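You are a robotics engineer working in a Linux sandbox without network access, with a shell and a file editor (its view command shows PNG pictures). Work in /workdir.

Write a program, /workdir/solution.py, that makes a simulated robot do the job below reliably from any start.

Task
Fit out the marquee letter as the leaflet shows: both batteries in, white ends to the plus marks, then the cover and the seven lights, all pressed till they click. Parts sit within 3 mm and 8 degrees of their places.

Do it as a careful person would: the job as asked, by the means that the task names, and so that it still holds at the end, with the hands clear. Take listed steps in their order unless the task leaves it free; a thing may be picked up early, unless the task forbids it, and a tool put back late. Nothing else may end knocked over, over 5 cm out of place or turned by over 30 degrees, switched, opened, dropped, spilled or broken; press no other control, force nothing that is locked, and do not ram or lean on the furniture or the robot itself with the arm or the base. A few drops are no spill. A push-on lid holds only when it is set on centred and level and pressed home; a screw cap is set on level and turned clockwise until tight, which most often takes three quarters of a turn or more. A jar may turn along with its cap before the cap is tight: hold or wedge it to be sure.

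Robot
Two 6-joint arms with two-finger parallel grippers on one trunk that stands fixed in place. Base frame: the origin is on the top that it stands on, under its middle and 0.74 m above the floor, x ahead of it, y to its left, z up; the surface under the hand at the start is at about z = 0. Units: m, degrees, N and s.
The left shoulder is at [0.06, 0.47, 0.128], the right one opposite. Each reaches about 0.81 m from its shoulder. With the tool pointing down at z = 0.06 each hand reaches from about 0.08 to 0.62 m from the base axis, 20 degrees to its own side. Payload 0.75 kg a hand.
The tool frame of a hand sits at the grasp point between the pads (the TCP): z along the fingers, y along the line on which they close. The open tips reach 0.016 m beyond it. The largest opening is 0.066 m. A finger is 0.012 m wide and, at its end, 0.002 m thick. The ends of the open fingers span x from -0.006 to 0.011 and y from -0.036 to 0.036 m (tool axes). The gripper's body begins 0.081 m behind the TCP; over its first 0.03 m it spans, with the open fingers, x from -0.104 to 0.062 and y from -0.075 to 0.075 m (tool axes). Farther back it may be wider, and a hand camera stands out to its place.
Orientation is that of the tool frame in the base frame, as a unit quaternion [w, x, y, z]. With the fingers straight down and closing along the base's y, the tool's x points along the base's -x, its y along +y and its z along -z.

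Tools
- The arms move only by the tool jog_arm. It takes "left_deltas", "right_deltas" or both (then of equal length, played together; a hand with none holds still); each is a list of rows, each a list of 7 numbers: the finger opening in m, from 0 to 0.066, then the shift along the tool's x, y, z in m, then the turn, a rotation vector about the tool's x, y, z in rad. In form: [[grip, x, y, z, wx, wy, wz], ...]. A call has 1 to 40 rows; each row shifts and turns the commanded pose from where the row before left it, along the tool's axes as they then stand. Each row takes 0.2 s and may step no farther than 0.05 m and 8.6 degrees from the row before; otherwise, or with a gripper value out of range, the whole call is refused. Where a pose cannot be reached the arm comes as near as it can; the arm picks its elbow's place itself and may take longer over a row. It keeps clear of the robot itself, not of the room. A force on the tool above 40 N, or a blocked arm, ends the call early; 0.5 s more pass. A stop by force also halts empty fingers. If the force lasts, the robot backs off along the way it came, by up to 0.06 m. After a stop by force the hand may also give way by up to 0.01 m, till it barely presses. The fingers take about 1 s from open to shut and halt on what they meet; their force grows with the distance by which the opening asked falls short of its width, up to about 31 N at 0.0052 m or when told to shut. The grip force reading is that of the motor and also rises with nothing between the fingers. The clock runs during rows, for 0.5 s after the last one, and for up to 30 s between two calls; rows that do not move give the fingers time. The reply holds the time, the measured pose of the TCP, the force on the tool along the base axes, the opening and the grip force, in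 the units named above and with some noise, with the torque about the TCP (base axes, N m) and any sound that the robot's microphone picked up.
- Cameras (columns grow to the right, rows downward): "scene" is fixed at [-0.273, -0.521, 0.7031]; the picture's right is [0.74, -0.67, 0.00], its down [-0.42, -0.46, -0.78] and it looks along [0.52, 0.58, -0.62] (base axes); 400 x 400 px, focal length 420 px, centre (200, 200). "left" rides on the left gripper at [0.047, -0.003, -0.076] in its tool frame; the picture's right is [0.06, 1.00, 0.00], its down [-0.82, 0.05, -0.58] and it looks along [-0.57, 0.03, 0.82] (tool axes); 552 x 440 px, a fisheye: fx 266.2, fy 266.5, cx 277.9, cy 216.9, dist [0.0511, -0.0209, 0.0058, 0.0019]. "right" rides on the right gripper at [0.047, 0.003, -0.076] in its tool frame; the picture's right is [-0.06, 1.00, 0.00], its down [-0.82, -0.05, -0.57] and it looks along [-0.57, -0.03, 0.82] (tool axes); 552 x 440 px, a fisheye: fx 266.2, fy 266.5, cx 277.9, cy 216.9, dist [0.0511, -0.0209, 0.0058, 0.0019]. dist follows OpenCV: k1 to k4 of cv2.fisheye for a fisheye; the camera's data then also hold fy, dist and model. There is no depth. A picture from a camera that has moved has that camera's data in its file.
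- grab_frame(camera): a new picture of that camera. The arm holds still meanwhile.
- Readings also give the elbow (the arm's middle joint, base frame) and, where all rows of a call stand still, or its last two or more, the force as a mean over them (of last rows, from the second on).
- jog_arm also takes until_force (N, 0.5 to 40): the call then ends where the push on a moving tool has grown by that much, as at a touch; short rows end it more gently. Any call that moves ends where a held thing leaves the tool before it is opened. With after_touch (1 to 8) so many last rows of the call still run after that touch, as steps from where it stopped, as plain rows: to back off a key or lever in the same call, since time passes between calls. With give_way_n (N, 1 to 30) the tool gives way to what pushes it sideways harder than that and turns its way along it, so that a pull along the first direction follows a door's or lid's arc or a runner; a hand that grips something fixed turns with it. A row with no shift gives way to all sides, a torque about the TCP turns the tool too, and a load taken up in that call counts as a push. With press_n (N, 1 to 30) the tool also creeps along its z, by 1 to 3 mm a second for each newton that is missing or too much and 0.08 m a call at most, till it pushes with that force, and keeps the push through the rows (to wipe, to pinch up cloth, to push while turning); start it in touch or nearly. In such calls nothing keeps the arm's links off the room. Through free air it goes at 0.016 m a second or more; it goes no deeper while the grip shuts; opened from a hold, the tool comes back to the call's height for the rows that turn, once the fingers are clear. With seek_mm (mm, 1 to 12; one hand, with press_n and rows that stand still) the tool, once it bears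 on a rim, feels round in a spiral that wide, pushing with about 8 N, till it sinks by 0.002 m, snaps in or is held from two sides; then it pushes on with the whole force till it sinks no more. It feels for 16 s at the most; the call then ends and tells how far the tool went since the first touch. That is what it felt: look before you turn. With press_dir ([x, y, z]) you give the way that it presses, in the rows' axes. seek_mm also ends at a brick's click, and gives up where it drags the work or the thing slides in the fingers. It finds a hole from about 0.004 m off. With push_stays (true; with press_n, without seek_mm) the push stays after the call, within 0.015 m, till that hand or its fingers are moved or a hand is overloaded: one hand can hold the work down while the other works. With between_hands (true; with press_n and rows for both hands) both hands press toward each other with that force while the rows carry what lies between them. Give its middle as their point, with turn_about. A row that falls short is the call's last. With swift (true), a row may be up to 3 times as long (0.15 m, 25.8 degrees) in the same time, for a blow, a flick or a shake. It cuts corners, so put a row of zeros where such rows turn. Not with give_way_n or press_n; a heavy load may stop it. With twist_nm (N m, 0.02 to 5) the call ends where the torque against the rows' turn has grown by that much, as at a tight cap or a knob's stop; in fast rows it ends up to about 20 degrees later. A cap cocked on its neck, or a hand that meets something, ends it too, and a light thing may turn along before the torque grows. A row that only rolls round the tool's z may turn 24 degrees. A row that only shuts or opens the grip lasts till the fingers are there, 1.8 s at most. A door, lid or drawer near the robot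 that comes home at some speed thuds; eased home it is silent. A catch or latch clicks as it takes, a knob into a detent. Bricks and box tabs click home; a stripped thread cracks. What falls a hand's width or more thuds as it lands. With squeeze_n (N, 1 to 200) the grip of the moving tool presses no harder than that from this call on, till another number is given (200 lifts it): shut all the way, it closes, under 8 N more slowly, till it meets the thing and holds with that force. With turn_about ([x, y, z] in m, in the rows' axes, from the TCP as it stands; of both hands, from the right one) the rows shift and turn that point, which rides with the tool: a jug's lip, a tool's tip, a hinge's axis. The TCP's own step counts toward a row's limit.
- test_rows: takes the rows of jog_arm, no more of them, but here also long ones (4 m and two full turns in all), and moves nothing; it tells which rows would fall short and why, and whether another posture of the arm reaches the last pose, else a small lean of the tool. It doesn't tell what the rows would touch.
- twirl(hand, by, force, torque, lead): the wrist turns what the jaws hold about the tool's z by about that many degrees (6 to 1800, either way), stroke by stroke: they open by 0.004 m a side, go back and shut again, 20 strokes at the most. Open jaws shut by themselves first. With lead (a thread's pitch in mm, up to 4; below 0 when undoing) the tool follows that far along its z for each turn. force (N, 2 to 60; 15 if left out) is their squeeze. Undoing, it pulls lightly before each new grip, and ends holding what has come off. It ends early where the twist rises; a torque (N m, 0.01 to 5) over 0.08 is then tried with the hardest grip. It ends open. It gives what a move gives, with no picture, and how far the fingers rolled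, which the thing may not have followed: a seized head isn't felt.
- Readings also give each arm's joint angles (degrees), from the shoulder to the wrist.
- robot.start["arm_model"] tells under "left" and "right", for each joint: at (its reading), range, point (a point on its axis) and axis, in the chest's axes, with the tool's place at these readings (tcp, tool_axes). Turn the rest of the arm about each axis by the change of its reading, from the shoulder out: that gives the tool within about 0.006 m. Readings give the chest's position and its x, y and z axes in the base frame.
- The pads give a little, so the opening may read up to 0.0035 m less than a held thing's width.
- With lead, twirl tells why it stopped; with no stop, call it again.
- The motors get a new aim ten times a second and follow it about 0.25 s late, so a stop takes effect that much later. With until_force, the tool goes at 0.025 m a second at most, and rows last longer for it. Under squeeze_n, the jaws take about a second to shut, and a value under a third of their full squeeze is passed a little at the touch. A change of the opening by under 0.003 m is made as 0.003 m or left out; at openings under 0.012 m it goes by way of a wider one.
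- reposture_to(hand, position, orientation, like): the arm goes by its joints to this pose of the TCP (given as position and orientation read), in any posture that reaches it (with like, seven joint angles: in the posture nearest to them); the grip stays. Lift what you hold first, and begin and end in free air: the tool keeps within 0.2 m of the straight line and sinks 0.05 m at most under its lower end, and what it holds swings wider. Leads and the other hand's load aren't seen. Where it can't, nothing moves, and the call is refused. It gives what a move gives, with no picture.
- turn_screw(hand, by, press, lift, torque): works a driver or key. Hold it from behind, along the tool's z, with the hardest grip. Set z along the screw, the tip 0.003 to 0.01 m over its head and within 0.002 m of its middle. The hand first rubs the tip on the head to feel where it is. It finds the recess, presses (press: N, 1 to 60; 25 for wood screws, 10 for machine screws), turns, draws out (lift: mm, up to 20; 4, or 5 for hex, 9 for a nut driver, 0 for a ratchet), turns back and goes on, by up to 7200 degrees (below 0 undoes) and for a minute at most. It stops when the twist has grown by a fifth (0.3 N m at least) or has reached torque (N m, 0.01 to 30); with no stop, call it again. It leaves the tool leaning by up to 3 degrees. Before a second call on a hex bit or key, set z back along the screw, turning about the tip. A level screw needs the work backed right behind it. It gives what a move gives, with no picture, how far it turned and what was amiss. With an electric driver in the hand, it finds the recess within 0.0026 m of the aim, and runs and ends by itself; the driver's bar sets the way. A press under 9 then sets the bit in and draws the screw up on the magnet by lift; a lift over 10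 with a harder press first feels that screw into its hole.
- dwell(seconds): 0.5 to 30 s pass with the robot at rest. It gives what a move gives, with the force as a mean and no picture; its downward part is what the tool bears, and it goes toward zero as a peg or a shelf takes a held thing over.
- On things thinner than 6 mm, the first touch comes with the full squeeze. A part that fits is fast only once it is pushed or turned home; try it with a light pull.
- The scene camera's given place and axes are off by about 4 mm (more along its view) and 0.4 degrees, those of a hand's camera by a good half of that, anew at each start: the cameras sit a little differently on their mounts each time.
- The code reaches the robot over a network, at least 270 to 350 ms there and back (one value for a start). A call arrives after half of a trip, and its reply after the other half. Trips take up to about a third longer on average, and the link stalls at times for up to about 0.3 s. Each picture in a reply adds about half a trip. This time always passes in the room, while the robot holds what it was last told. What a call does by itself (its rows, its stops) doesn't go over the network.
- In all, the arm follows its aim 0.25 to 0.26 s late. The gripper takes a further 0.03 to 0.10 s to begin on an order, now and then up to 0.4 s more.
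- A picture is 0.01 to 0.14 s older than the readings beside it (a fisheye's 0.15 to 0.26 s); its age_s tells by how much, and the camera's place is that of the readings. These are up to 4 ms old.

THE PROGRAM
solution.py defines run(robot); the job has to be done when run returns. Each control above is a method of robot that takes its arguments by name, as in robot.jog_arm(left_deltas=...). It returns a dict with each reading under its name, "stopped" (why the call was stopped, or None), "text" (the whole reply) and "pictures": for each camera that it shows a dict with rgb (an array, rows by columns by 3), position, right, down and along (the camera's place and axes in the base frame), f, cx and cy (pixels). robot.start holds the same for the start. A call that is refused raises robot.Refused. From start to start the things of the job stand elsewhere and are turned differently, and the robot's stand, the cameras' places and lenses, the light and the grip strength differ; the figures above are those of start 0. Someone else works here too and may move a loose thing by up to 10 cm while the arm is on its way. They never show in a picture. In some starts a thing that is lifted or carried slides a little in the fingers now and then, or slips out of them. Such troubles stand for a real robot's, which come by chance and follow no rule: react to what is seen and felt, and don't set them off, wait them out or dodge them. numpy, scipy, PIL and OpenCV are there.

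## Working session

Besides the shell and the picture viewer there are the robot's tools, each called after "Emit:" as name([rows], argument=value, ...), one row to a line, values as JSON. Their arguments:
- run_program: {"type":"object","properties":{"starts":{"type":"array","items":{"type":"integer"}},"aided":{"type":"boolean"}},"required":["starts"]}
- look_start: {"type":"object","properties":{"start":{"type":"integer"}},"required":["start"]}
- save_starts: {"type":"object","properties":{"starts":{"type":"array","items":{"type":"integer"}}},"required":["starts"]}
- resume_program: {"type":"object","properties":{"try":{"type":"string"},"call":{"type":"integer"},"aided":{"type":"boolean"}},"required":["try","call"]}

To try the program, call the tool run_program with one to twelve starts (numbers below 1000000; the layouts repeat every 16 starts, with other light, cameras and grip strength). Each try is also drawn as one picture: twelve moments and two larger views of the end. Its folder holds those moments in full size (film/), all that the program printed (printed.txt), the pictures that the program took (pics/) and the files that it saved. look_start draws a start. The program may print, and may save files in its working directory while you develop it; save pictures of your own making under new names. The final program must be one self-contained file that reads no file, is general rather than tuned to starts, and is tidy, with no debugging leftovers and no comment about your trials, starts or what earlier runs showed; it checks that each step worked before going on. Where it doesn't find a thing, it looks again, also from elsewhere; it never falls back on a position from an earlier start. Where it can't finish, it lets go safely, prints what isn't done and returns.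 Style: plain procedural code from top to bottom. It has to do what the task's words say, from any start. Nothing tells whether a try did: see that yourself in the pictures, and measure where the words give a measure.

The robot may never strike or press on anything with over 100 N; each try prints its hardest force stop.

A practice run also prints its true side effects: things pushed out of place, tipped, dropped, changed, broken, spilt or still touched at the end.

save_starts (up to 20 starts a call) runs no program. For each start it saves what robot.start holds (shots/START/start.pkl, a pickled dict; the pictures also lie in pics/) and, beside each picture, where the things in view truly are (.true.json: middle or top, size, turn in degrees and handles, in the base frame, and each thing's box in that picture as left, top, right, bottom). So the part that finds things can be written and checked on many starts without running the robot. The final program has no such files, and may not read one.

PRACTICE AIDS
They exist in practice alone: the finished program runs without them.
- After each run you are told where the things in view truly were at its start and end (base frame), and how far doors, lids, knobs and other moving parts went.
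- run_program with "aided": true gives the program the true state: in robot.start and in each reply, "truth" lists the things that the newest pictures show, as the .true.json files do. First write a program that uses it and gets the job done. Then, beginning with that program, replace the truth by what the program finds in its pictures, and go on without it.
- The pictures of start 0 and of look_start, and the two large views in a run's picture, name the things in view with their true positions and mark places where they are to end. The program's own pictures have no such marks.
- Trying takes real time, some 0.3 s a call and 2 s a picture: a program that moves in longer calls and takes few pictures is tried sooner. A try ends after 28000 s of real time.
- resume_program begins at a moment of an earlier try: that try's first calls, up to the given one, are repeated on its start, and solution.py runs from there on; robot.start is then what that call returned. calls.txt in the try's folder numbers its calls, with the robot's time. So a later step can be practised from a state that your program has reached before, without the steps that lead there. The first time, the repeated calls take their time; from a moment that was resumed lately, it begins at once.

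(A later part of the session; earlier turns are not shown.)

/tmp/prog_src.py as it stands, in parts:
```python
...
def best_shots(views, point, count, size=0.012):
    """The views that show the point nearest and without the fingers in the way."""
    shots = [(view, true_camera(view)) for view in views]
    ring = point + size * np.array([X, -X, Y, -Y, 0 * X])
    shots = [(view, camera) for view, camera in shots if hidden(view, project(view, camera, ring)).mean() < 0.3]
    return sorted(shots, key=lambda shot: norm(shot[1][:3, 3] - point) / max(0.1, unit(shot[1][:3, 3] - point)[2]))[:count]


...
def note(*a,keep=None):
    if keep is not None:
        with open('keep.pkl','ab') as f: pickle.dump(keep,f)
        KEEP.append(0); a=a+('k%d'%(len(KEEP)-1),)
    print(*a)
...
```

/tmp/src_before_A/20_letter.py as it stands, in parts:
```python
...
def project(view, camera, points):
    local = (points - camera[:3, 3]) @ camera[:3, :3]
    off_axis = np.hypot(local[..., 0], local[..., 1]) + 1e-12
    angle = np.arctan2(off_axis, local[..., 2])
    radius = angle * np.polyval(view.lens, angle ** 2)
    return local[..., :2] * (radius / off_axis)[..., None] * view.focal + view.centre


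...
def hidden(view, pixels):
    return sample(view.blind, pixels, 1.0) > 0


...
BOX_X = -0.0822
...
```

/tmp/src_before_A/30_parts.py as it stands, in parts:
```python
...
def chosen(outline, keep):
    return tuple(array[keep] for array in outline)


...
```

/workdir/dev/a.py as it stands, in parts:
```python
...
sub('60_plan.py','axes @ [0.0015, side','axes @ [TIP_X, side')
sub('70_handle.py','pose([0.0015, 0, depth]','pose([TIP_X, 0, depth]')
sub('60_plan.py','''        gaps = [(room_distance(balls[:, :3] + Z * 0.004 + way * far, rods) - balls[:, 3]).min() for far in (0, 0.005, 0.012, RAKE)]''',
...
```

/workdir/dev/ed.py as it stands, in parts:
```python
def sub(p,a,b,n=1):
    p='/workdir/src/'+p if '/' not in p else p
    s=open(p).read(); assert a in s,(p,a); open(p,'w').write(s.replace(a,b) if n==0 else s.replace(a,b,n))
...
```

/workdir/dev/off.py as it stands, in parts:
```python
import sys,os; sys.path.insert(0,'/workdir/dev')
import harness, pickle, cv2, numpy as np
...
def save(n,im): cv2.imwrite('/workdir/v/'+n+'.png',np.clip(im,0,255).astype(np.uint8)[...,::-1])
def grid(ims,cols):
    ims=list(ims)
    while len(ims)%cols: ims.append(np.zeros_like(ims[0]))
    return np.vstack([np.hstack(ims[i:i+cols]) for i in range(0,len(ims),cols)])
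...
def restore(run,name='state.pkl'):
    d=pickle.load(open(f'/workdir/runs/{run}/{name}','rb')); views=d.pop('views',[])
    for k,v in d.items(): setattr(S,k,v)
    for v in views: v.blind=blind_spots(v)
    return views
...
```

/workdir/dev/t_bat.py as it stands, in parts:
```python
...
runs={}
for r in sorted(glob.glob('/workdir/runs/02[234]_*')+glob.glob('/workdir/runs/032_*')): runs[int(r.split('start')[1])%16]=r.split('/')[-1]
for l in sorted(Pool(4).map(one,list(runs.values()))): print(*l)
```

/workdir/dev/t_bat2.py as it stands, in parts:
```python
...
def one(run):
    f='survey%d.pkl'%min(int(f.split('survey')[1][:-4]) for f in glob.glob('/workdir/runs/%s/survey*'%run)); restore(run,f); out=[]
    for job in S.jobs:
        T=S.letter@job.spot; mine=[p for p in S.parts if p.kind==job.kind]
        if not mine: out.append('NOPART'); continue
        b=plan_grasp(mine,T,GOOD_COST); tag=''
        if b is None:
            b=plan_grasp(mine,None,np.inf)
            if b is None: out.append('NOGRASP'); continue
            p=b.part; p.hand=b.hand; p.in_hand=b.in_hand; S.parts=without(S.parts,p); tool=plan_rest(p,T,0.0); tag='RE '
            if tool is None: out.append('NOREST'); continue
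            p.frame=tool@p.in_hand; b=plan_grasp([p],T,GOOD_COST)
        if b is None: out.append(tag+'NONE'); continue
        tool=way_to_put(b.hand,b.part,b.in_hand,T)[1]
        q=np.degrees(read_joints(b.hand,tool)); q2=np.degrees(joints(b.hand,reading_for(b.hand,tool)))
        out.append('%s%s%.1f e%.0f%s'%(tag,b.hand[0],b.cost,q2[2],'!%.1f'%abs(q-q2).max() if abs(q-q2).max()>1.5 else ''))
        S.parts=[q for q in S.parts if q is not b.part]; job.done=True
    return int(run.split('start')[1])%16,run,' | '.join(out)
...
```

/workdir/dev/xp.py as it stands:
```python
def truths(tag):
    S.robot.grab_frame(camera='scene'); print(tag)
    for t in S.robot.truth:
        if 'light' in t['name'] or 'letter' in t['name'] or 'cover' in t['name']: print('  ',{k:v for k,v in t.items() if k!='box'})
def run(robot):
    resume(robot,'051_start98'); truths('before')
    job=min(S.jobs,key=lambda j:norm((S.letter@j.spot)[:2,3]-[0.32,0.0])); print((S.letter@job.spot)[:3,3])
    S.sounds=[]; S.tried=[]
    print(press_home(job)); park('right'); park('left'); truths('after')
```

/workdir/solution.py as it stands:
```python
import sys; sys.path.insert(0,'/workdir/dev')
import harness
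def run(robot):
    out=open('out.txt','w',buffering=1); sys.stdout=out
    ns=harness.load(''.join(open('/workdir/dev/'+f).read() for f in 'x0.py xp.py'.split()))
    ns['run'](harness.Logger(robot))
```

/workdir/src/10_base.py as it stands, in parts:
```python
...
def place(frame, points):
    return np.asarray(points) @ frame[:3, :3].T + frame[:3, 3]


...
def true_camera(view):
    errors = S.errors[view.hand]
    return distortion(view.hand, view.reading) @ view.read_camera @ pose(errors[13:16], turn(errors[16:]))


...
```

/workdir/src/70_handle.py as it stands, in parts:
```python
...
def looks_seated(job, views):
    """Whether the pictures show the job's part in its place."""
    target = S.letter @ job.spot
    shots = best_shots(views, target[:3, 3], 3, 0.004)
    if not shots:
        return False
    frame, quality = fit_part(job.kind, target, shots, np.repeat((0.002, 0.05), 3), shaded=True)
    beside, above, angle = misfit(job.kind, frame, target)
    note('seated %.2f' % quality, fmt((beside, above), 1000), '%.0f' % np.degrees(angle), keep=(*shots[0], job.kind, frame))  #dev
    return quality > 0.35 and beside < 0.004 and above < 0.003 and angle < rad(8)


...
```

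```bash
cd /workdir; python - <<'E'
import glob,numpy as np
first={};last={}
for f in sorted(glob.glob('runs/0[2-5]*/out.txt')):
    n=int(f.split('/')[1][:3])
    if n not in (22,23,24,32,50,51): continue
    L=open(f).read().splitlines(); kind=None
    idx=[i for i,l in enumerate(L) if l.startswith('seated')]
    # final inspection: run of 8 consecutive
    fin=set()
    for i in idx:
        if all(j in idx for j in range(i,i+8)) and i+8 not in idx: fin=set(range(i,i+8)); 
    for i,l in enumerate(L):
        w=l.split()
        if l.startswith('=====') and w[1]!='press': kind=w[1]
        if l.startswith('seated'):
            v=[float(x) for x in w[1:5]]
            if i in fin: last.setdefault('cover' if i==min(fin) else 'light',[]).append(v)
            else: first.setdefault('light' if kind in('blue','green','yellow') else kind,[]).append(v)
for nm,D in(('first',first),('last',last)):
    for k,v in D.items():
        a=np.array(v); print(nm,k,len(a))
        for j,c in enumerate(('q','beside','above','angle')): print('   ',c,np.percentile(a[:,j],[0,3,10,50,90,95,97,99,100]).round(2))
        print('    trigger',[(t,int(((a[:,2]>t[0])|(a[:,1]>t[1])|(a[:,3]>t[2])).sum())) for t in((1.2,2,5),(1.4,2,5),(1.5,2.5,6),(2,3,6))])
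E
```

```text
first battery 102
    q [0.63 0.73 0.75 0.87 0.92 0.96 0.98 1.   1.  ]
    beside [0.1  0.2  0.3  0.6  1.3  1.3  1.6  2.19 3.8 ]
    above [-1.7  -1.3  -0.5   0.05  0.6   1.19  1.5   1.8   1.9 ]
    angle [0. 0. 0. 1. 2. 2. 3. 3. 5.]
    trigger [((1.2, 2, 5), 7), ((1.4, 2, 5), 6), ((1.5, 2.5, 6), 3), ((2, 3, 6), 1)]
first light 351
    q [0.34 0.5  0.57 0.64 0.73 0.75 0.75 0.78 0.85]
    beside [0.1  0.15 0.3  0.9  1.5  1.7  1.8  2.1  2.3 ]
    above [-1.   -0.3  -0.1   0.4   0.9   1.    1.1   1.45  1.8 ]
    angle [0. 0. 0. 1. 3. 3. 3. 4. 4.]
    trigger [((1.2, 2, 5), 12), ((1.4, 2, 5), 9), ((1.5, 2.5, 6), 3), ((2, 3, 6), 0)]
first cover 48
    q [0.51 0.67 0.71 0.82 0.91 0.92 0.94 0.94 0.94]
    beside [0.2  0.24 0.4  1.2  2.5  2.56 2.84 3.   3.  ]
    above [-1.   -0.9  -0.63 -0.2   0.53  0.83  1.02  1.21  1.3 ]
    angle [0.  0.  0.  1.5 4.  4.  4.  4.  4. ]
    trigger [((1.2, 2, 5), 15), ((1.4, 2, 5), 15), ((1.5, 2.5, 6), 3), ((2, 3, 6), 0)]
last cover 49
    q [0.63 0.65 0.75 0.86 0.96 0.99 0.99 0.99 0.99]
    beside [0.1  0.2  0.28 0.6  1.1  1.36 1.51 2.38 3.1 ]
    above [-1.3  -1.16 -1.   -0.2   0.72  0.86  0.9   1.26  1.6 ]
    angle [0.   0.   0.   1.   1.   1.   1.56 2.52 3.  ]
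    trigger [((1.2, 2, 5), 1), ((1.4, 2, 5), 1), ((1.5, 2.5, 6), 1), ((2, 3, 6), 1)]
last light 343
    q [0.61 0.65 0.69 0.83 1.   1.   1.   1.   1.  ]
    beside [0.1  0.2  0.3  0.6  1.2  1.49 1.67 1.96 2.2 ]
    above [-1.2 -0.4 -0.1  0.6  1.2  1.3  1.4  1.5  2. ]
    angle [0. 0. 0. 1. 3. 4. 4. 5. 9.]
    trigger [((1.2, 2, 5), 27), ((1.4, 2, 5), 12), ((1.5, 2.5, 6), 3), ((2, 3, 6), 2)]
```

```bash
cd /workdir; python - <<'E'
import sys; sys.path.insert(0,'dev')
from ed import *
sub('70_handle.py','return quality > 0.35 and beside < 0.004 and above < 0.003 and angle < rad(8)','return quality > 0.35 and beside < 0.004 and above < (0.0015 if job.kind in LIGHTS else 0.003) and angle < rad(8)')
E
cat dev/build.py; cat dev/lint.py; python dev/build.py; python dev/lint.py; wc solution.py; cat src/20_letter.py src/30_parts.py
```

```text
import glob,re
lines=[l for f in sorted(glob.glob('/workdir/src/[0-9]*.py')) for l in open(f) if not l.rstrip().endswith('#dev')]
open('/workdir/solution.py','w').write(''.join(lines)); compile(''.join(lines),'solution.py','exec'); print(len(lines),'lines')
import ast,builtins,re,collections
src=open('/workdir/solution.py').read(); t=ast.parse(src)
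top=set()
for n in t.body:
    if isinstance(n,(ast.FunctionDef,ast.ClassDef)): top.add(n.name)
    elif isinstance(n,(ast.Import,ast.ImportFrom)): top|={a.asname or a.name for a in n.names}
    else: top|={x.id for x in ast.walk(n) if isinstance(x,ast.Name) and isinstance(x.ctx,ast.Store)}
used=collections.Counter(x.id for x in ast.walk(t) if isinstance(x,ast.Name) and isinstance(x.ctx,ast.Load))
print('unused',[n for n in top if not used[n]])
for f in t.body:
    if isinstance(f,ast.FunctionDef):
        st={x.id for x in ast.walk(f) if isinstance(x,ast.Name) and isinstance(x.ctx,ast.Store)}|{a.arg for a in ast.walk(f) if isinstance(a,ast.arg)}|{x.name for x in ast.walk(f) if isinstance(x,(ast.FunctionDef,ast.ExceptHandler)) and x is not f and x.name}
        ld={x.id for x in ast.walk(f) if isinstance(x,ast.Name) and isinstance(x.ctx,ast.Load)}
        a=ld-st-top-set(dir(builtins)); b=st-ld-{'_'}; c=st&top
        if a or b or c: print(f.name,'undefined',a,'unread',b,'shadows',c)
A=[(x.attr,isinstance(x.ctx,ast.Store)) for x in ast.walk(t) if isinstance(x,ast.Attribute) and isinstance(x.value,ast.Name) and x.value.id=='S']
print('S',{a for a,s in A if s}^{a for a,s in A if not s},'longest',max(map(len,src.split('\n'))))
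1720 lines
unused ['run']
read_pose undefined set() unread set() shadows {'y', 'x'}
straight undefined set() unread set() shadows {'i'}
sample undefined set() unread set() shadows {'i'}
blind_spots undefined set() unread set() shadows {'y', 'outline', 'x'}
find_edges undefined set() unread set() shadows {'i'}
spot_letter undefined set() unread set() shadows {'y', 'i', 'x'}
chosen undefined set() unread set() shadows {'outline'}
cover_outline undefined set() unread {'kind'} shadows set()
ground undefined set() unread set() shadows {'y', 'x'}
part_rods undefined set() unread set() shadows {'y'}
hand_balls undefined set() unread set() shadows {'y', 'i', 'x'}
room_distance undefined set() unread set() shadows {'y', 'x'}
room_rods undefined set() unread set() shadows {'y', 'x'}
by_joints undefined set() unread set() shadows {'i'}
standing_in undefined set() unread set() shadows {'y', 'x'}
meet_letter undefined set() unread set() shadows {'y', 'x'}
holds undefined set() unread set() shadows {'x'}
resting_frames undefined set() unread set() shadows {'y', 'x'}
see_in_hand undefined set() unread set() shadows {'x'}
list_jobs undefined set() unread set() shadows {'y', 'x'}
S set() longest 130
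 1720 11094 84484 solution.py


# ---------------------------------------------------------------- pictures

def project(view, camera, points):
    local = (points - camera[:3, 3]) @ camera[:3, :3]
    off_axis = np.hypot(local[..., 0], local[..., 1]) + 1e-12
    angle = np.arctan2(off_axis, local[..., 2])
    radius = angle * np.polyval(view.lens, angle ** 2)
    return local[..., :2] * (radius / off_axis)[..., None] * view.focal + view.centre


def rays(view, camera, pixels):
    flat = (pixels - view.centre) / view.focal
    radius = angle = norm(flat, axis=-1, keepdims=True)
    for _ in range(6):
        angle = radius / np.polyval(view.lens, angle ** 2)
    return np.concatenate([unit(flat) * np.sin(angle), np.cos(angle)], -1) @ camera[:3, :3].T


def sample(image, pixels, outside=0.0):
    if image.ndim == 3:
        return np.stack([sample(image[..., i], pixels, outside) for i in range(image.shape[2])], -1)
    return map_coordinates(image, [pixels[..., 1], pixels[..., 0]], np.float32, order=1, cval=outside)


def hidden(view, pixels):
    return sample(view.blind, pixels, 1.0) > 0


def channel(rgb, name, tone=None):
    """A grey value in which things of the named colour stand out; white and dark may be given as a tone."""
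    if name == "dark":
        ratios = np.log((rgb + 8) / (tone + 8))
        brighter = ratios.mean(-1, keepdims=True)
        return -70 * np.sqrt(0.003 + np.maximum(brighter[..., 0], 0) ** 2 + 25 * ((ratios - brighter) ** 2).sum(-1))
    if name == "white" and tone is not None:
        grey = (rgb - tone).mean(-1, keepdims=True)
        return -np.sqrt(16 + grey[..., 0] ** 2 + 3 * ((rgb - tone - grey) ** 2).sum(-1))
    if name == "white":
        return rgb.min(-1)
    return rgb @ np.array({"red": (1, -0.5, -0.5), "pale": (0, 0.5, 0.5), "yellow": (0, 1, -1), "green": (-0.6, 1, -0.4),
                           "blue": (-0.5, -0.5, 1), "battery": (0.5, -1, 0.5)}[name], np.float32)


def blind_spots(view):
    """The pixels that show the hand's own fingers, or nothing."""
    rows, columns = np.indices(view.rgb.shape[:2])
    blind = (np.hypot(columns - view.centre[0], rows - view.centre[1]) > 288).astype(np.uint8)
    camera = inverse(true_tool(view)) @ true_camera(view)
    for side in (-1, 1):
        for near, far in zip(FINGER, FINGER[1:]):
            corners = [(x, side * (view.width / 2 + y), z) for z, low, high, thick in (near, far)
                       for x in np.linspace(low, high, 4) for y in np.linspace(0, thick, 4)]
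            outline = cv2.convexHull(project(view, camera, np.array(corners)).round().astype(np.int32))
            cv2.fillConvexPoly(blind, outline, 1)
    return cv2.dilate(blind, np.ones((7, 7), np.uint8))


def read_camera(picture):
    axes = Rotation.from_matrix(np.array([picture["right"], picture["down"], picture["along"]]).T).as_matrix()
    return pose(picture["position"], axes)


def look(hand):
    picture = listen(S.robot.grab_frame(camera=hand))["pictures"][hand]
    view = SimpleNamespace(hand=hand, reading=read_camera(picture) @ inverse(S.mount[hand]), read_camera=read_camera(picture),
                           width=S.reply[hand + "_gripper_width"], rgb=np.asarray(picture["rgb"], np.uint8),
                           lens=np.r_[np.asarray(picture["dist"])[::-1], 1.0],
                           focal=np.array([picture["f"], picture["fy"]]), centre=np.array([picture["cx"], picture["cy"]]))
    view.blind = blind_spots(view)
    return view


def find_edges(view, colour, pixels, normals, reach, least, tone=None):
    """Along each normal, the offset in pixels at which the colour rises most steeply."""
    offsets = np.arange(-reach - 2, reach + 2.01, 0.5)
    line = pixels[:, None] + normals[:, None] * offsets[:, None]
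    beside = (-3, -1.5, 0, 1.5, 3) if colour == "dark" else (0,)
    rgb = np.mean([sample(view.rgb, line + normals[:, None, ::-1] * [-step, step]) for step in beside], 0)
    rise = 2 * gaussian_filter1d(channel(rgb, colour, tone), 1.5, axis=1, order=1)
    unseen = hidden(view, line)
    rise[unseen] = 0
    rows, best = np.arange(len(pixels)), np.argmax(rise[:, 4:-4], 1) + 4
    before, peak, after = (rise[rows, best + i] for i in (-1, 0, 1))
    found = (peak > least) & (peak >= before) & (peak >= after)
    found &= ~(unseen[rows, best - 2] | unseen[rows, best + 2] | unseen[:, len(offsets) // 2])
    return offsets[best] + np.clip(0.25 * (before - after) / (before - 2 * peak + after - 1e-9), -0.5, 0.5), found


def image_normals(view, camera, points, inward, tangents):
    pixels = project(view, camera, points)
    along = unit(project(view, camera, points + tangents * 1e-4) - pixels)
    normals = along[:, ::-1] * [-1, 1]
    side = ((project(view, camera, points + inward * 1e-4) - pixels) * normals).sum(1)
    return pixels, normals * np.sign(side)[:, None]


# ---------------------------------------------------------------- the letter

# A finger's sections: place along the tool's z, extent along x, thickness.
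FINGER = [(0.016, -0.0045, 0.0075, 0.002), (-0.03, -0.01, 0.015, 0.021), (-0.055, -0.016, 0.031, 0.05),
          (-0.081, -0.016, 0.031, 0.05)]

# In the letter's frame: origin on the table under its middle, x from the battery box to the H's top.
BOARD_TOP, FACE_TOP, SOCKET_TOP, BOX_TOP = 0.011, 0.035, 0.045, 0.0565
FACE = np.array([(-0.049, -0.076), (0.117, -0.076), (0.117, -0.03), (0.056, -0.03), (0.056, 0.03), (0.117, 0.03),
                 (0.117, 0.076), (-0.049, 0.076), (-0.049, 0.03), (0.012, 0.03), (0.012, -0.03), (-0.049, -0.03)])
PLINTH = np.array([(-0.117, -0.092), (-0.049, -0.092), (-0.049, 0.092), (-0.117, 0.092)])
BOX_X = -0.0822
SOCKETS = [("blue", 0.034, 0.0), ("green", 0.034, 0.053), ("green", 0.034, -0.053), ("yellow", 0.094, 0.053),
           ("yellow", -0.026, 0.053), ("yellow", 0.094, -0.053), ("yellow", -0.026, -0.053)]


def border(corners, height, gap=0.005):
    """Points along a polygon that runs anticlockwise, and the inward direction at each."""
    points, inward = [], []
    for a, b in zip(corners, np.roll(corners, -1, 0)):
        length, along = norm(b - a), unit(b - a)
        for distance in np.linspace(0.003, length - 0.003, max(2, int(length / gap))):
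            points.append([*(a + along * distance), height])
            inward.append([-along[1], along[0], 0])
    return np.array(points), np.array(inward)


def letter_edges(eye, fine):
    """The letter's edges that show well from the eye: points, inward directions, and which are red."""
    points, inward = border(FACE, FACE_TOP)
    keep = points[:, 0] > -0.044
    parts = [(points[keep], inward[keep], True)]
    if fine:
        points, inward = border(PLINTH, FACE_TOP)
        keep = (abs(points[:, 1]) > 0.045) & ((unit(eye - points) * inward).sum(1) > 0.05)
        parts.append((points[keep], inward[keep], False))
        angles = np.arange(12) * np.pi / 6
        outward = np.c_[np.cos(angles), np.sin(angles), 0 * angles]
        for job in S.jobs:
            if job.kind in LIGHTS and not job.done:
                parts.append(([*job.spot[:2, 3], SOCKET_TOP] + outward * 0.0039, outward, False))
    return (np.vstack([part[0] for part in parts]), np.vstack([part[1] for part in parts]),
            np.concatenate([[part[2]] * len(part[0]) for part in parts]).astype(bool))


def sight_letter(view, camera, reaches=(12, 7, 4, 3, 2)):
    """Fit the camera's pose to the letter's edges and keep it as a sighting, if it fits well."""
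    for reach in reaches:
        points, inward, is_red = letter_edges(place(inverse(S.letter), camera[:3, 3]), reach < 4)
        points, inward = place(S.letter, points), inward @ S.letter[:3, :3].T
        pixels, normals = image_normals(view, camera, points, inward, np.cross(inward, Z))
        offsets, found = np.where(is_red, find_edges(view, "red", pixels, normals, reach, 9),
                                  find_edges(view, "pale", pixels, normals, reach, 9))
        targets = pixels + normals * offsets[:, None]
        for iteration in range(4):
            now = project(view, camera, points)
            miss = ((targets - now) * normals).sum(1)
            slopes = np.stack([((project(view, nudged(camera, e * 1e-5), points) - now) * normals).sum(1) / 1e-5
                               for e in np.eye(6)], 1)
            scale = max(0.4, reach / 4 / (1 + iteration))
            weights = found / (scale ** 2 + miss ** 2)
            normal = slopes.T @ (slopes * weights[:, None])
            damping = np.diag(np.r_[[0.002] * 3, [0.05] * 3] ** -2.0) * (10 if reach > 10 else 0.01)
            camera = nudged(camera, np.linalg.solve(normal + damping, slopes.T @ (weights * miss)))
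    fits = (found > 0) & (abs(miss) < 0.6)
    if fits.sum() < max(70, 0.55 * (~hidden(view, pixels)).sum()):
        return False
    doubt = np.linalg.inv(normal / 2 + damping) + np.diag(np.r_[[0.0002] * 3, rad([0.04] * 3)] ** 2)
    S.sightings.append(SimpleNamespace(hand=view.hand, reading=view.reading, read_camera=view.read_camera,
                                       seen_from=inverse(S.letter) @ camera, certainty=np.linalg.inv(doubt)))
    calibrate()
    return True


def table_cells(cell):
    """Points all over the table: rows run along x, columns along y."""
    return np.stack(np.meshgrid(np.arange(-0.1, 0.62, cell), np.arange(-0.56, 0.56, cell), [0.0], indexing="ij"), -1)[:, :, 0]


def colours_at(view, points):
    """The colours that the picture has at the points, and which of them it shows."""
    pixels = project(view, true_camera(view), points)
    return sample(view.rgb, pixels), ~hidden(view, pixels)


def spot_letter(view):
    """The letter's rough pose: the best match of its red face, with the paler end as the plinth."""
    cell, size = 0.003, 101
    cells = table_cells(cell)
    rgb, seen = colours_at(view, cells + Z * FACE_TOP)
    red = ((channel(rgb, "red") > 0.5 * rgb[..., 0] + 8) & seen).astype(np.float32)
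    best, guess = 0.5, None
    for yaw in rad(np.arange(0, 180, 4)):
        face = np.zeros((size, size), np.float32)
        corners = (FACE @ turn(Z * yaw)[:2, :2].T / cell + size // 2).round().astype(np.int32)
        cv2.fillPoly(face, [corners[:, ::-1].copy()], 1.0)
        score = cv2.filter2D(red, -1, 2 * face - cv2.dilate(face, np.ones((11, 11)))) / face.sum()
        where = np.unravel_index(score.argmax(), score.shape)
        if score[where] > best:
            best, guess = score[where], pose(cells[where], turn(Z * yaw))
    if guess is None:
        return None
    guesses = [guess, guess @ pose(X * 2 * SOCKETS[0][1], turn(Z * np.pi))]
    strip = np.array([(x, y, FACE_TOP) for x in np.linspace(-0.066, -0.054, 4)
                      for y in np.linspace(-0.084, 0.084, 40) if abs(y) > 0.044])
    rgb, seen = colours_at(view, np.array([place(frame, strip) for frame in guesses]))
    if seen.sum(1).min() < 20:
        return None
    ends = [np.median(channel(rgb[i][seen[i]], "white")) for i in range(2)]
    return guesses[np.argmax(ends)] if max(ends) > 1.2 * min(ends) else None


# ---------------------------------------------------------------- the parts
# A light's frame is at the globe's middle with z along the stem, a battery's at its middle with z to
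# the white end, the cover's at the middle of the plate's top with z up and x along the handle.

GLOBE, COLLAR, COLLAR_END, STEM, STEM_END, STEM_TIP = 0.0105, 0.007, 0.0175, 0.004, 0.0275, 0.0022
LIGHT_SLOPE = rad(-12.5)
CELL, CELL_HALF, CELL_BAND = 0.007, 0.0245, 0.0105
PLATE, PLATE_TOP, HANDLE, HANDLE_TOP = np.array([0.034, 0.029]), 0.007, np.array([0.015, 0.006]), 0.012


def arc(middle, radius, first, second, angles):
    """Points on a circle, with the inward direction and the tangent at each."""
    outward = np.cos(angles)[:, None] * first + np.sin(angles)[:, None] * second
    return middle + radius * outward, -outward, np.cross(np.cross(first, second), outward)


def ball_outline(middle, radius, eye, angles):
    """A ball's outline as seen from the eye; angle 0 is on the side to which z points."""
    sight, share = unit(eye - middle), radius / norm(eye - middle)
    side = unit(np.cross(sight, Z))
    return arc(middle + sight * radius * share, radius * np.sqrt(1 - share ** 2), np.cross(side, sight), side, angles)


def rod_outline(radius, stations, eye):
    """The two flanks of a rod along z, as seen from the eye."""
    toward = unit(eye * [1, 1, 0])
    grazing = np.arccos(min(1.0, radius / (norm(eye[:2]) + 1e-9)))
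    points, inward, _ = arc(0, radius, toward, np.cross(Z, toward), np.repeat([-grazing, grazing], len(stations)))
    return points + np.tile(stations, 2)[:, None] * Z, inward, np.tile(Z, (len(points), 1))


def rim_outline(radius, station, facing, eye, angles):
    """The rim of a rod's end that faces along z (1) or against it (-1), where it bounds the rod."""
    near = unit(eye * [1, 1, 0]) * (-1 if (eye[2] - station) * facing > 0 else 1)
    points, _, tangents = arc(station * Z, radius, near, np.cross(Z, near), angles)
    return points, np.tile(-facing * Z, (len(points), 1)), tangents


def chosen(outline, keep):
    return tuple(array[keep] for array in outline)


def behind_ball(points, middle, radius, eye):
    sight = unit(points - eye)
    return norm(np.cross(middle - eye, sight), axis=-1) < radius


def light_outline(kind, eye):
    globe = ball_outline(np.zeros(3), GLOBE - 0.0003, eye, rad(np.arange(0, 360, 10)))
    if unit(eye)[2] > -0.55:
        globe = chosen(globe, ~behind_ball(globe[0], Z * 0.009, COLLAR * 1.15, eye)
                       & ~(behind_ball(globe[0], Z * 0.019, COLLAR * 1.15, eye)))
    white = [rod_outline(COLLAR, np.linspace(0.0105, COLLAR_END - 0.001, 6), eye),
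             rim_outline(COLLAR, COLLAR_END, 1, eye, rad([-58, -48, 48, 58]))]
    tip = [rod_outline(STEM, np.linspace(COLLAR_END + 0.0015, STEM_END - 0.0035, 4), eye),
           rim_outline(STEM_TIP, STEM_END, 1, eye, rad(np.arange(-36, 37, 18)))]
    white += [chosen(part, ~behind_ball(part[0], Z * (COLLAR_END - 0.006), COLLAR, eye)) for part in tip]
    white = [chosen(part, ~behind_ball(part[0], np.zeros(3), GLOBE + 0.0007, eye)) for part in white]
    return [(kind, globe)] + [("white", part) for part in white]


def battery_outline(kind, eye):
    angles = rad(np.arange(-50, 51, 20))
    near = unit(eye * [1, 1, 0])
    band = arc(CELL_BAND * Z, CELL, near, np.cross(Z, near), angles)
    return [(kind, rod_outline(CELL, np.linspace(-CELL_HALF + 0.002, CELL_BAND - 0.002, 14), eye)),
            (kind, rim_outline(CELL, -CELL_HALF, -1, eye, angles)),
            (kind, (band[0], np.tile(-Z, (len(angles), 1)), band[2])),
            ("white", rod_outline(CELL, np.linspace(CELL_BAND + 0.002, CELL_HALF - 0.002, 6), eye))]


def rectangle(half):
    return half * np.array([(-1, -1), (1, -1), (1, 1), (-1, 1)])


def cover_outline(kind, eye):
    points, inward = border(rectangle(PLATE), 0.0, 0.003)
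    points[((eye - points) * inward).sum(1) < 0, 2] = -0.0015
    return [("dark", (points, inward, np.cross(inward, Z)))]


def outline(kind, eye):
    return {"battery": battery_outline, "cover": cover_outline}.get(kind, light_outline)(kind, eye)


def outline_length(kind, frame, view, camera):
    """How many points of the part's outline the picture would show."""
    points = np.vstack([edge[0] for _, edge in outline(kind, place(inverse(frame), camera[:3, 3]))])
    return (~hidden(view, project(view, camera, place(frame, points)))).sum()


def tone_of(kind, frame, view, camera):
    """The colour that the cover, or another part's white end, has in this picture."""
    if kind == "cover":
        pixels = project(view, camera, place(frame, border(rectangle(PLATE - 0.009), 0.0)[0]))
    else:
        pixels = project(view, camera, place(frame, np.linspace(0.013, 0.022 if kind == "battery" else 0.024, 7)[:, None] * Z))
    shown = ~hidden(view, pixels)
    return np.median(sample(view.rgb, pixels[shown] if shown.any() else pixels), 0)


def fit_part(kind, frame, shots, spread, reaches=(6, 4, 2.5, 2), only=None, shaded=False):
    """Fit a part's frame to its outline in the shots, each a view and its camera's pose.

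    The spread tells how far the frame may be off. Gives the frame and the share of edges that fit.
    """
    guess, blur, prior = frame, 0.0, np.diag(np.r_[spread, 0.3] ** -2.0)
    for reach in reaches:
        edges, expected = [], 0
        for view, camera in shots:
            tone = tone_of(kind, frame, view, camera) if shaded or kind == "cover" else None
            for name, (points, inward, tangents) in outline(kind, place(inverse(frame), camera[:3, 3])):
                if len(points) and only in (None, name):
                    axes = frame[:3, :3].T
                    pixels, normals = image_normals(view, camera, place(frame, points), inward @ axes, tangents @ axes)
                    offsets, found = find_edges(view, name, pixels, normals, reach, 3.5, tone)
                    expected += (~hidden(view, pixels)).sum()
                    edges.append((view, camera, points[found], normals[found], (pixels + normals * offsets[:, None])[found]))

        def misses(trial):
            return np.concatenate([((targets - project(view, camera, place(trial, points))) * normals).sum(1)
                                   for view, camera, points, normals, targets in edges]) - blur

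        for iteration in range(3):
            miss = misses(frame)
            slopes = np.stack([(miss - misses(nudged(frame, e * 1e-5))) / 1e-5 for e in np.eye(6)] + [np.ones_like(miss)], 1)
            weights = 0.3 / (max(0.5, reach / 3 / (1 + iteration)) ** 2 + miss ** 2)
            step = np.linalg.solve(slopes.T @ (slopes * weights[:, None]) + prior,
                                   slopes.T @ (weights * miss) + prior @ np.r_[difference(guess, frame), -blur])
            frame, blur = nudged(frame, step[:6]), blur + step[6]
    return frame, (abs(misses(frame)) < 0.9).sum() / max(expected, 20)
```

```bash
cd /workdir; cat src/50_find.py
```

```text
# ---------------------------------------------------------------- finding the parts

def colour_mask(view, kind):
    hsv = cv2.cvtColor(cv2.GaussianBlur(view.rgb.astype(np.float32), (3, 3), 0.7) / 255, cv2.COLOR_RGB2HSV)
    low, high, saturation = {"yellow": (39, 68, 0.52), "green": (110, 152, 0.42), "blue": (212, 236, 0.47),
                             "battery": (255, 302, 0.32)}[kind]
    in_shade = 3 * (hsv[..., 1] > saturation + 0.1)
    mask = (hsv[..., 0] > low - in_shade) & (hsv[..., 0] < high) & (hsv[..., 1] > saturation) & (hsv[..., 2] > 0.14)
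    return cv2.morphologyEx(mask.astype(np.uint8), cv2.MORPH_CLOSE, np.ones((3, 3), np.uint8))


def on_level(eye, sight, height):
    return eye + sight * ((height - eye[..., 2:]) / np.minimum(sight[..., 2:], -0.05))


def in_work_area(points):
    """The table between the robot and the leaflet."""
    inside = (points[..., 0] > -0.03) & (abs(points[..., 1]) < 0.55)
    inside &= place(inverse(S.letter), points)[..., 0] < LEAFLET_FOOT + 0.015
    for foot, radius in ((np.zeros(3), 0.05), (S.shoulder["left"], 0.115), (S.shoulder["right"], 0.115)):
        inside &= norm((points - foot)[..., :2], axis=-1) > radius
    return inside


def discs(patch, kind):
    """Middles and radii, in pixels, of the round things that a patch of colour may show, whole or as a crescent."""
    depth = cv2.distanceTransform(cv2.morphologyEx(patch, cv2.MORPH_CLOSE, np.ones((5, 5), np.uint8)), cv2.DIST_L2, 5)
    pixels, found = np.argwhere(patch)[:, ::-1].astype(np.float32), []
    if kind == "battery":
        return [(pixels.mean(0), depth.max())]
    while depth.max() > 2:
        row, column = np.unravel_index(depth.argmax(), depth.shape)
        radius = depth[row, column]
        found.append((pixels[norm(pixels - (column, row), axis=1) < 1.35 * radius + 1].mean(0), radius))
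        cv2.circle(depth, (int(column), int(row)), int(1.5 * radius), 0, -1)
    middle, radius = cv2.minEnclosingCircle(pixels)
    is_crescent = radius ** 2 < len(pixels) and all(inner < 0.6 * radius for _, inner in found)
    return found + [(np.array(middle), radius)] * int(is_crescent)


def blobs(view, kind):
    """Lines of sight to the patches of a part's colour that are about its size."""
    camera = true_camera(view)
    labels = cv2.connectedComponents(colour_mask(view, kind))[1]
    found = []
    for label in np.flatnonzero(np.bincount(labels.ravel())[1:] >= 25) + 1:
        for middle, radius in discs((labels == label).astype(np.uint8), kind):
            sight = rays(view, camera, middle)
            point = on_level(camera[:3, 3], sight, 0.02)
            size = radius / view.focal[0] * norm(point - camera[:3, 3]) / (CELL if kind == "battery" else GLOBE)
            if 0.6 < size < 1.6 and sight[2] < -0.4 and in_work_area(point):
                found.append(SimpleNamespace(view=view, eye=camera[:3, 3], sight=sight))
    return found


def crossing(lines, height, doubt):
    """The point nearest to the lines of sight, and about at the given height."""
    normal, pull = np.outer(Z, Z) / doubt ** 2, Z * height / doubt ** 2
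    for line in lines:
        across = (np.eye(3) - np.outer(line.sight, line.sight)) / 0.002 ** 2
        normal, pull = normal + across, pull + across @ line.eye
    return np.linalg.solve(normal, pull)


def gather(lines):
    """Group lines of sight that meet in one place, the best supported first."""
    groups = []
    while lines:
        eyes, sights = np.array([line.eye for line in lines]), np.array([line.sight for line in lines])
        points = np.concatenate([on_level(eyes, sights, height) for height in (0.02, 0.01, 0.03, 0.042, 0.053, 0.064)])
        misses = norm(np.cross(points[:, None] - eyes, sights), axis=-1)
        best = np.argmax(np.maximum(0, 1 - (misses / 0.008) ** 2).sum(1) - 0.2 * abs(points[:, 2] - 0.02) / 0.04)
        group = [line for line, miss in zip(lines, misses[best]) if miss < 0.008]
        lines = [line for line, miss in zip(lines, misses[best]) if miss >= 0.008]
        groups.append((crossing(group, points[best, 2], 0.01), group))
    return groups


def heading_scores(kind, anchor, directions, shots):
    """How well a part's white end shows in each direction from the middle of its coloured body."""
    stations, flanks = ((0.0125, 0.016, 0.021, 0.025), (0.0095, 0.0095, 0.0065, 0.0065))
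    if kind == "battery":
        stations, flanks = (0.021, 0.025, 0.029), (0.0095,) * 3
    scores = np.zeros(len(directions))
    for view, camera in shots:
        white, eye = channel(view.rgb, "white"), camera[:3, 3]
        spine = anchor + directions[:, None] * np.array(stations)[:, None]
        aside = unit(np.cross(directions, eye - anchor))[:, None] * np.array(flanks)[:, None]
        middle, left, right = (sample(white, project(view, camera, spine + offset)) for offset in (0, aside, -aside))
        gain = np.clip((2 * middle - left - right - abs(left - right) / 2) / (middle + 20), -0.6, 0.6)
        gain *= ~(behind_ball(spine, anchor, GLOBE, eye) | hidden(view, project(view, camera, spine)))
        scores += gain.mean(1)
        if kind == "battery":
            body = anchor + directions[:, None] * np.array([-0.014, -0.007, 0.007, 0.014])[:, None]
            scores += sample(colour_mask(view, kind), project(view, camera, body)).mean(1)
    return scores


def standing_in(point, holes, height):
    """The index of the hole in which a light with its globe at this point stands, if any."""
    local = place(inverse(S.letter), point)
    for index, (x, y) in enumerate(holes):
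        if np.hypot(local[0] - x, local[1] - y) < 0.006 and -0.006 < local[2] - height - COLLAR_END < 0.011:
            return index
    return None


UPRIGHT = np.diag([1.0, -1.0, -1.0])
LOOSELY = np.r_[[0.006] * 3, [0.3] * 3]


def pose_of_rod(kind, anchor, shots):
    """The frame of a light or battery whose coloured body is at the anchor, and how well it fits."""
    if kind != "battery" and (standing_in(anchor, RACK_HOLES, 0.023) is not None
                              or standing_in(anchor, [socket[1:] for socket in SOCKETS], SOCKET_TOP) is not None):
        frame, _ = fit_part(kind, pose(anchor, UPRIGHT), shots, np.r_[[0.006] * 3, [0.001] * 3], only=kind)
        return fit_part(kind, frame, shots, np.r_[[0.006] * 3, [0.001] * 3], (2,), only=kind)
    usual = 0.0 if kind == "battery" else LIGHT_SLOPE
    slopes, headings = (a.ravel() for a in np.meshgrid(usual + rad([0, 15, -15, 30, -30, 48]), rad(np.arange(0, 360, 8))))
    directions = np.c_[np.cos(slopes) * np.cos(headings), np.cos(slopes) * np.sin(headings), np.sin(slopes)]
    scores = heading_scores(kind, anchor, directions, shots) - 0.25 * abs(slopes - usual)
    frame, quality, lying = None, -1.0, directions[np.argmax(scores - 9 * (slopes != usual))]
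    scores -= 9 * (directions @ lying > 0.95)
    other = directions[scores.argmax()]
    for direction in (lying, other, directions[np.argmax(scores - 9 * (directions @ other > 0.85))], Z):
        guess = pose(anchor + direction * (CELL_HALF - CELL_BAND) / 2 * (kind == "battery"), swing(Z, direction))
        fit = fit_part(kind, guess, shots, LOOSELY, (4, 2.5, 2))
        if fit[1] > quality + 0.08:
            frame, quality = fit
    return frame, quality


def best_shots(views, point, count, size=0.012):
    """The views that show the point nearest and without the fingers in the way."""
    shots = [(view, true_camera(view)) for view in views]
    ring = point + size * np.array([X, -X, Y, -Y, 0 * X])
    shots = [(view, camera) for view, camera in shots if hidden(view, project(view, camera, ring)).mean() < 0.3]
    return sorted(shots, key=lambda shot: norm(shot[1][:3, 3] - point) / max(0.1, unit(shot[1][:3, 3] - point)[2]))[:count]


def find_rods(kind, views):
    found = []
    for anchor, group in gather([line for view in views for line in blobs(view, kind)]):
        shots = best_shots([line.view for line in group], anchor, 4)
        if shots and len(group) >= 0.3 * len(best_shots(views, anchor, 6)):
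            frame, quality = pose_of_rod(kind, anchor, shots)
            if quality > 0.4 and -0.002 < frame[2, 3] < 0.08:
                found.append(SimpleNamespace(kind=kind, frame=frame, merit=quality * min(len(group), 3)))
    return found


def grey_map(views, cells):
    """From 0 to 1, how much each cell has the cover's colour: that of the table, but darker."""
    local = place(inverse(S.letter), cells)
    bare = in_work_area(cells) & ((abs(local[..., 1]) > 0.31) | (local[..., 0] < -0.145))
    total, weight = np.zeros(cells.shape), np.full(cells.shape[:2], 0.01)
    for view in views:
        rgb, seen = colours_at(view, cells)
        eye = true_camera(view)[:3, 3]
        if (seen & bare).any():
            near = seen * eye[2] ** 4 / norm(cells - eye, axis=-1) ** 8
            total, weight = total + 140 * rgb / np.median(rgb[seen & bare], 0) * near[..., None], weight + near
    likeness = channel(total / weight[..., None], "dark", np.array([83.0, 82.0, 83.0]))
    return (np.clip((likeness + 23) / 17, 0, 1) * (weight > 1)).astype(np.float32)


def fit_cover(guess, shots):
    """The cover's frame near a level guess, and how well it fits; it may lean on something."""
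    frame, quality = None, -1.0
    for tilt in (0 * X, X, -X, Y, -Y):
        if quality < 0.8:
            leaning = guess @ pose(axes=turn(tilt * 0.3))
            rough, _ = fit_part("cover", leaning, shots, np.r_[0.006, 0.006, 0.01, 0.1, 0.1, 0.2], (12, 8))
            fit = fit_part("cover", rough, shots, np.r_[[0.004] * 3, 0.05, 0.05, 0.1])
            if fit[1] > quality + 0.05:
                frame, quality = fit
    return frame, quality


def find_cover(views):
    """The grey plate of the cover's size on the table or the board, else on the letter."""
    cell = 0.002
    u, v = (np.indices((61, 61)) - 30) * cell
    for on_letter, height in ((False, BOARD_TOP), (True, SOCKET_TOP)):
        cells = table_cells(cell) + Z * (height + PLATE_TOP)
        over_letter = (abs(place(inverse(S.letter), cells)[..., :2]) < (0.13, 0.09)).all(-1)
        grey, scores = grey_map(views, cells), []
        for yaw in rad(np.arange(0, 180, 6)):
            along, across = u * np.cos(yaw) + v * np.sin(yaw), v * np.cos(yaw) - u * np.sin(yaw)
            beyond = np.maximum(abs(along) - PLATE[0], abs(across) - PLATE[1])
            inside, outside = beyond < 0, (beyond > 0.001) & (beyond < 0.012)
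            scores.append(cv2.filter2D(grey, -1, (inside / inside.sum() - outside / outside.sum()).astype(np.float32)))
        scores = np.array(scores) * (in_work_area(cells) & (over_letter == on_letter))
        heading, row, column = np.unravel_index(scores.argmax(), scores.shape)
        shots = best_shots(views, cells[row, column], 4, 0.03)
        if scores.max() > 0.5 and shots:
            frame, quality = fit_cover(pose(cells[row, column], turn(Z * rad(6 * heading))), shots)
            note('cover?', fmt(frame[:3, 3], 1000, 0), '%.2f %.2f' % (scores.max(), quality))  #dev
            if (quality > 0.4 and frame[2, 3] > FACE_TOP + 0.004) if on_letter else quality > 0.6:
                return [SimpleNamespace(kind="cover", frame=frame, merit=quality)]
    return []


def find_parts(kind, views):
    found = sorted(find_cover(views) if kind == "cover" else find_rods(kind, views), key=lambda part: -part.merit)
    kept = []
    for part in found:
        if all(norm(part.frame[:3, 3] - other.frame[:3, 3]) > 0.012 for other in kept + fitted_parts() if other.kind == kind):
            kept.append(part)
    return kept


def meet_letter(hand):
    """Find the letter with this hand's camera, then see it from many postures to learn the arm's errors."""
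    side = side_of(hand)
    for x, y, yaw in ((0.24, 0.08, -30), (0.24, 0.2, -80), (0.2, 0.0, -60), (0.3, 0.1, -120), (0.22, 0.3, -60)):
        travel(hand, pose([x, y * side, 0.25], downward(yaw * side, -12)))
        view = look(hand)
        guess = spot_letter(view)
        if guess is not None and not (S.sightings and guess[:3, 0] @ S.letter[:3, 0] < 0.9):
            S.letter = S.letter if S.sightings else guess
            if sight_letter(view, S.letter @ inverse(guess) @ true_camera(view), (20, 12, 7, 4, 3, 2)):
                break
    else:
        raise Trouble("the %s camera does not find the letter" % hand)
    views = [view]
    tools = viewpoints(hand, place(S.letter, [0, 0, FACE_TOP]), (0.2, 0.27, 0.34), (-25, -5, 20, 40), (-20, 0, 20))
    tools = tools[tools[:, 2, 3] > 0.12]
    postures = joints(hand, tools) * [3, 1.5, 1.5, 1, 1, 0.4]
    novelty = norm(postures - joints(hand, view.reading) * [3, 1.5, 1.5, 1, 1, 0.4], axis=1)
    while len(views) < 9 and novelty.any():
        best = novelty.argmax()
        novelty = np.minimum(novelty, norm(postures - postures[best], axis=1))
        if route(hand, tools[best]) is not None:
            travel(hand, tools[best])
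            view = look(hand)
            sight_letter(view, true_camera(view), (30, 20, 12, 7, 4, 3, 2)[min(len(views) - 1, 2):])
            views.append(view)
    return views


def look_at(hand, targets, distance):
    """A picture of each target from high above it; those that show the letter teach the arm's errors too."""
    views = []
    for target in targets:
        tools = viewpoints(hand, target, (distance,), (-20, -5, 10))
        if len(tools):
            effort = abs(joints(hand, tools) - joints(hand, read_pose(hand))).sum(1) * 0.15 - tools[:, 2, 3] * 30
            tool = next((tool for tool in tools[np.argsort(effort)[:4]] if route(hand, tool)), None)
            if tool is not None:
                travel(hand, tool)
                views.append(look(hand))
                sight_letter(views[-1], true_camera(views[-1]))
    return views


def letter_stays(sightings):
    """Whether there are enough of these sightings, and they show the letter where it is taken to be."""
    shifts = [norm((true_camera(view) @ inverse(view.seen_from) - S.letter)[:2, 3]) for view in sightings]
    return len(shifts) > 2 and np.median(shifts) < 0.0022


def survey():
    """Look over the whole table with both hands, each time from somewhat other places, and find the parts."""
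    targets = np.array([(0.37, 0.17, 0), (0.33, 0.33, 0), (0.21, 0.33, 0), (0.23, 0.2, 0), (0.1, 0.2, 0)])
    if S.surveys:
        targets = np.vstack([targets, (0.17, 0.04, 0), (0.33, 0.03, 0)]) + turn(Z * 2.4 * S.surveys) @ X * 0.04
    views, known = [], len(S.sightings)
    for hand in HANDS[::-1]:
        park(other_hand(hand))
        S.opening[hand] = WIDEST
        if hand not in S.calibrated:
            views += meet_letter(hand)
            S.calibrated.append(hand)
        views += look_at(hand, targets * [1, side_of(hand), 1] + Z * BOARD_TOP, (0.28, 0.28, 0.22)[S.surveys % 3])
    if not letter_stays(S.sightings[known:]):
        S.sightings, S.calibrated = [], []
        raise Trouble("the letter is not where it was")
    wanted = [kind for kind in NAMES if any(job.kind == kind and not job.done for job in S.jobs)]
    S.parts = [part for kind in wanted for part in find_parts(kind, views)]
    S.surveys, S.surveyed = S.surveys + 1, True
    note('survey', [(part.kind[:3], fmt(part.frame[:3, 3], 1000, 0)) for part in S.parts])  #dev
    note_views(views)  #dev
```

```bash
cd /workdir; python - <<'E'
import sys; sys.path.insert(0,'dev')
from ed import *
sub('20_letter.py','''            outline = cv2.convexHull(project(view, camera, np.array(corners)).round().astype(np.int32))
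            cv2.fillConvexPoly(blind, outline, 1)''','''            hull = cv2.convexHull(project(view, camera, np.array(corners)).round().astype(np.int32))
            cv2.fillConvexPoly(blind, hull, 1)''')
sub('30_parts.py','''def chosen(outline, keep):
    return tuple(array[keep] for array in outline)''','''def chosen(edge, keep):
    return tuple(array[keep] for array in edge)''')
E
cat > /tmp/chk.py <<'E'
import sys; sys.path.insert(0,'/workdir/dev')
from off import *
import glob
runs={}
for r in sorted(glob.glob('/workdir/runs/02[234]_*')+glob.glob('/workdir/runs/032_*')): runs[int(r.split('start')[1])%16]=r.split('/')[-1]
A=[];B=[]
for k in sorted(runs):
    run=runs[k]; f='survey%d.pkl'%min(int(f.split('survey')[1][:-4]) for f in glob.glob('/workdir/runs/%s/survey*'%run)); views=restore(run,f)
    c=place(S.letter,[BOX_X,0,0.045]); v,cam=best_shots(views,c,1,0.03)[0]
    s=np.linspace(-0.04,0.04,220); P=place(S.letter,np.stack(np.meshgrid(BOX_X-s,-s,[0.047],indexing='ij'),-1)[:,:,0]); uv=project(v,cam,P).astype(np.float32)
    im=cv2.remap(v.rgb,uv[...,0],uv[...,1],cv2.INTER_CUBIC); im=np.ascontiguousarray((255*(im/255.)**.7).astype(np.uint8)); cv2.putText(im,str(k),(3,14),0,.5,(255,255,0),1); A.append(im)
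    best=None
    t=np.linspace(0.29,0,200); y=np.linspace(0.16,-0.16,220)
    L=np.stack(np.meshgrid(t,y,indexing='ij'),-1); P=place(S.letter,np.stack([0.16+L[...,0]*np.sin(LEAFLET_LEAN),L[...,1],L[...,0]*np.cos(LEAFLET_LEAN)],-1))
    for v in views:
        cam=true_camera(v); uv=project(v,cam,P); sc=(~hidden(v,uv)).mean()*np.ptp(uv[...,1])**.3
        if best is None or sc>best[0]: best=sc,v,uv.astype(np.float32)
    _,v,uv=best; im=np.ascontiguousarray(cv2.remap(v.rgb,uv[...,0],uv[...,1],cv2.INTER_CUBIC)); cv2.putText(im,str(k),(3,14),0,.5,(255,0,0),1); B.append(im)
save('a',grid(A,4)); save('b',grid(B,4))
E
python /tmp/chk.py; python dev/build.py; python dev/lint.py | grep -v "shadows {'[xyi]'\(, '[xyi]'\)*}"; cp solution.py dev/solution_054.py
```

```text
1720 lines
unused ['run']
cover_outline undefined set() unread {'kind'} shadows set()
S set() longest 130
```

View /workdir/v/a.png

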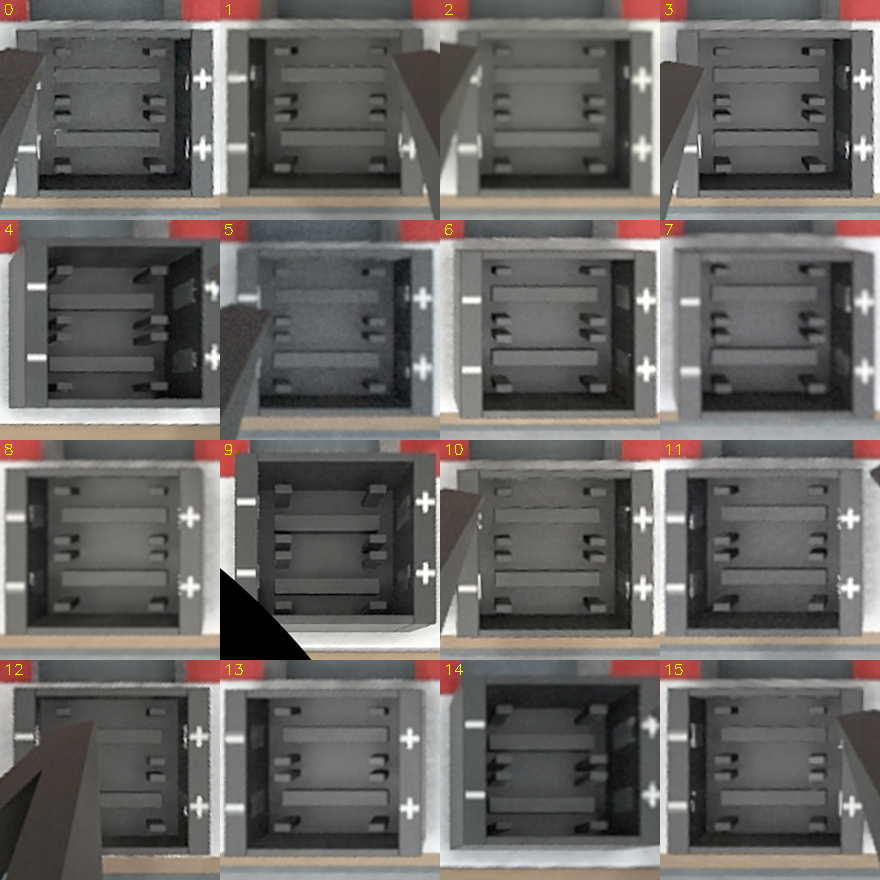

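View /workdir/v/b.png

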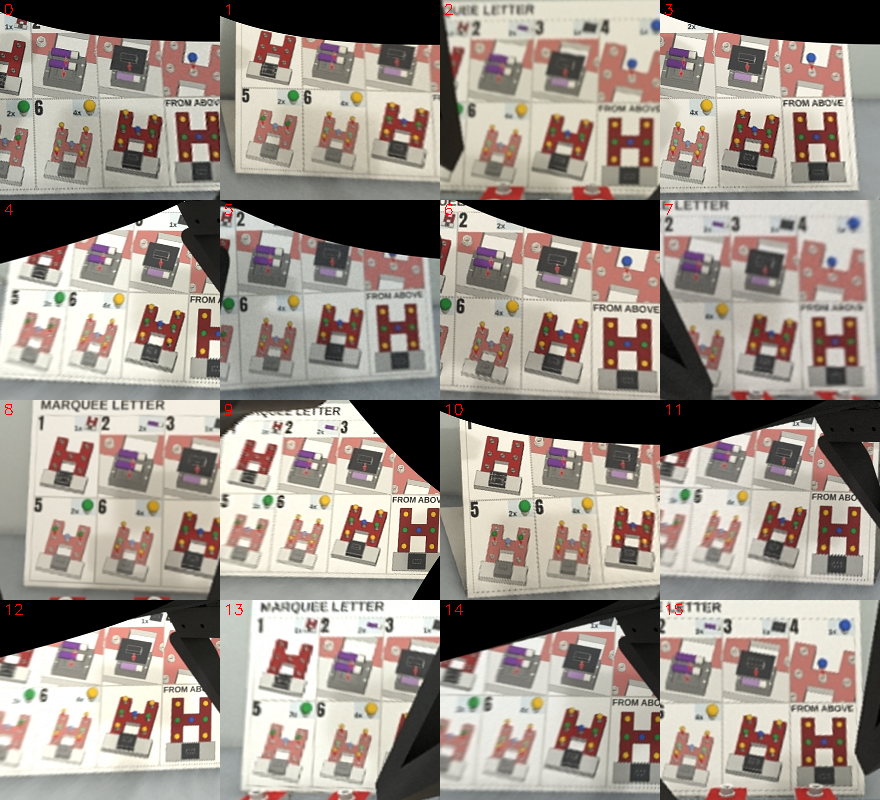

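```bash
cd /workdir; head -12 solution.py; grep -c "note(\|#dev\|pickle\|open(" solution.py; md5sum solution.py
```

```text
"""Fit out the marquee letter: two batteries, their cover and seven lights, each pressed till it snaps.

The hand cameras first see the letter from many postures, which gives its place and the arms' errors.
Each part is then found by its colour and outline, gripped, measured in the fingers and pushed home.
"""
import re
from itertools import product
from types import SimpleNamespace

import cv2
import numpy as np
from scipy.ndimage import gaussian_filter1d, map_coordinates
0
96fe4d8c929f1c028cb025a7347c3deb  solution.py
```

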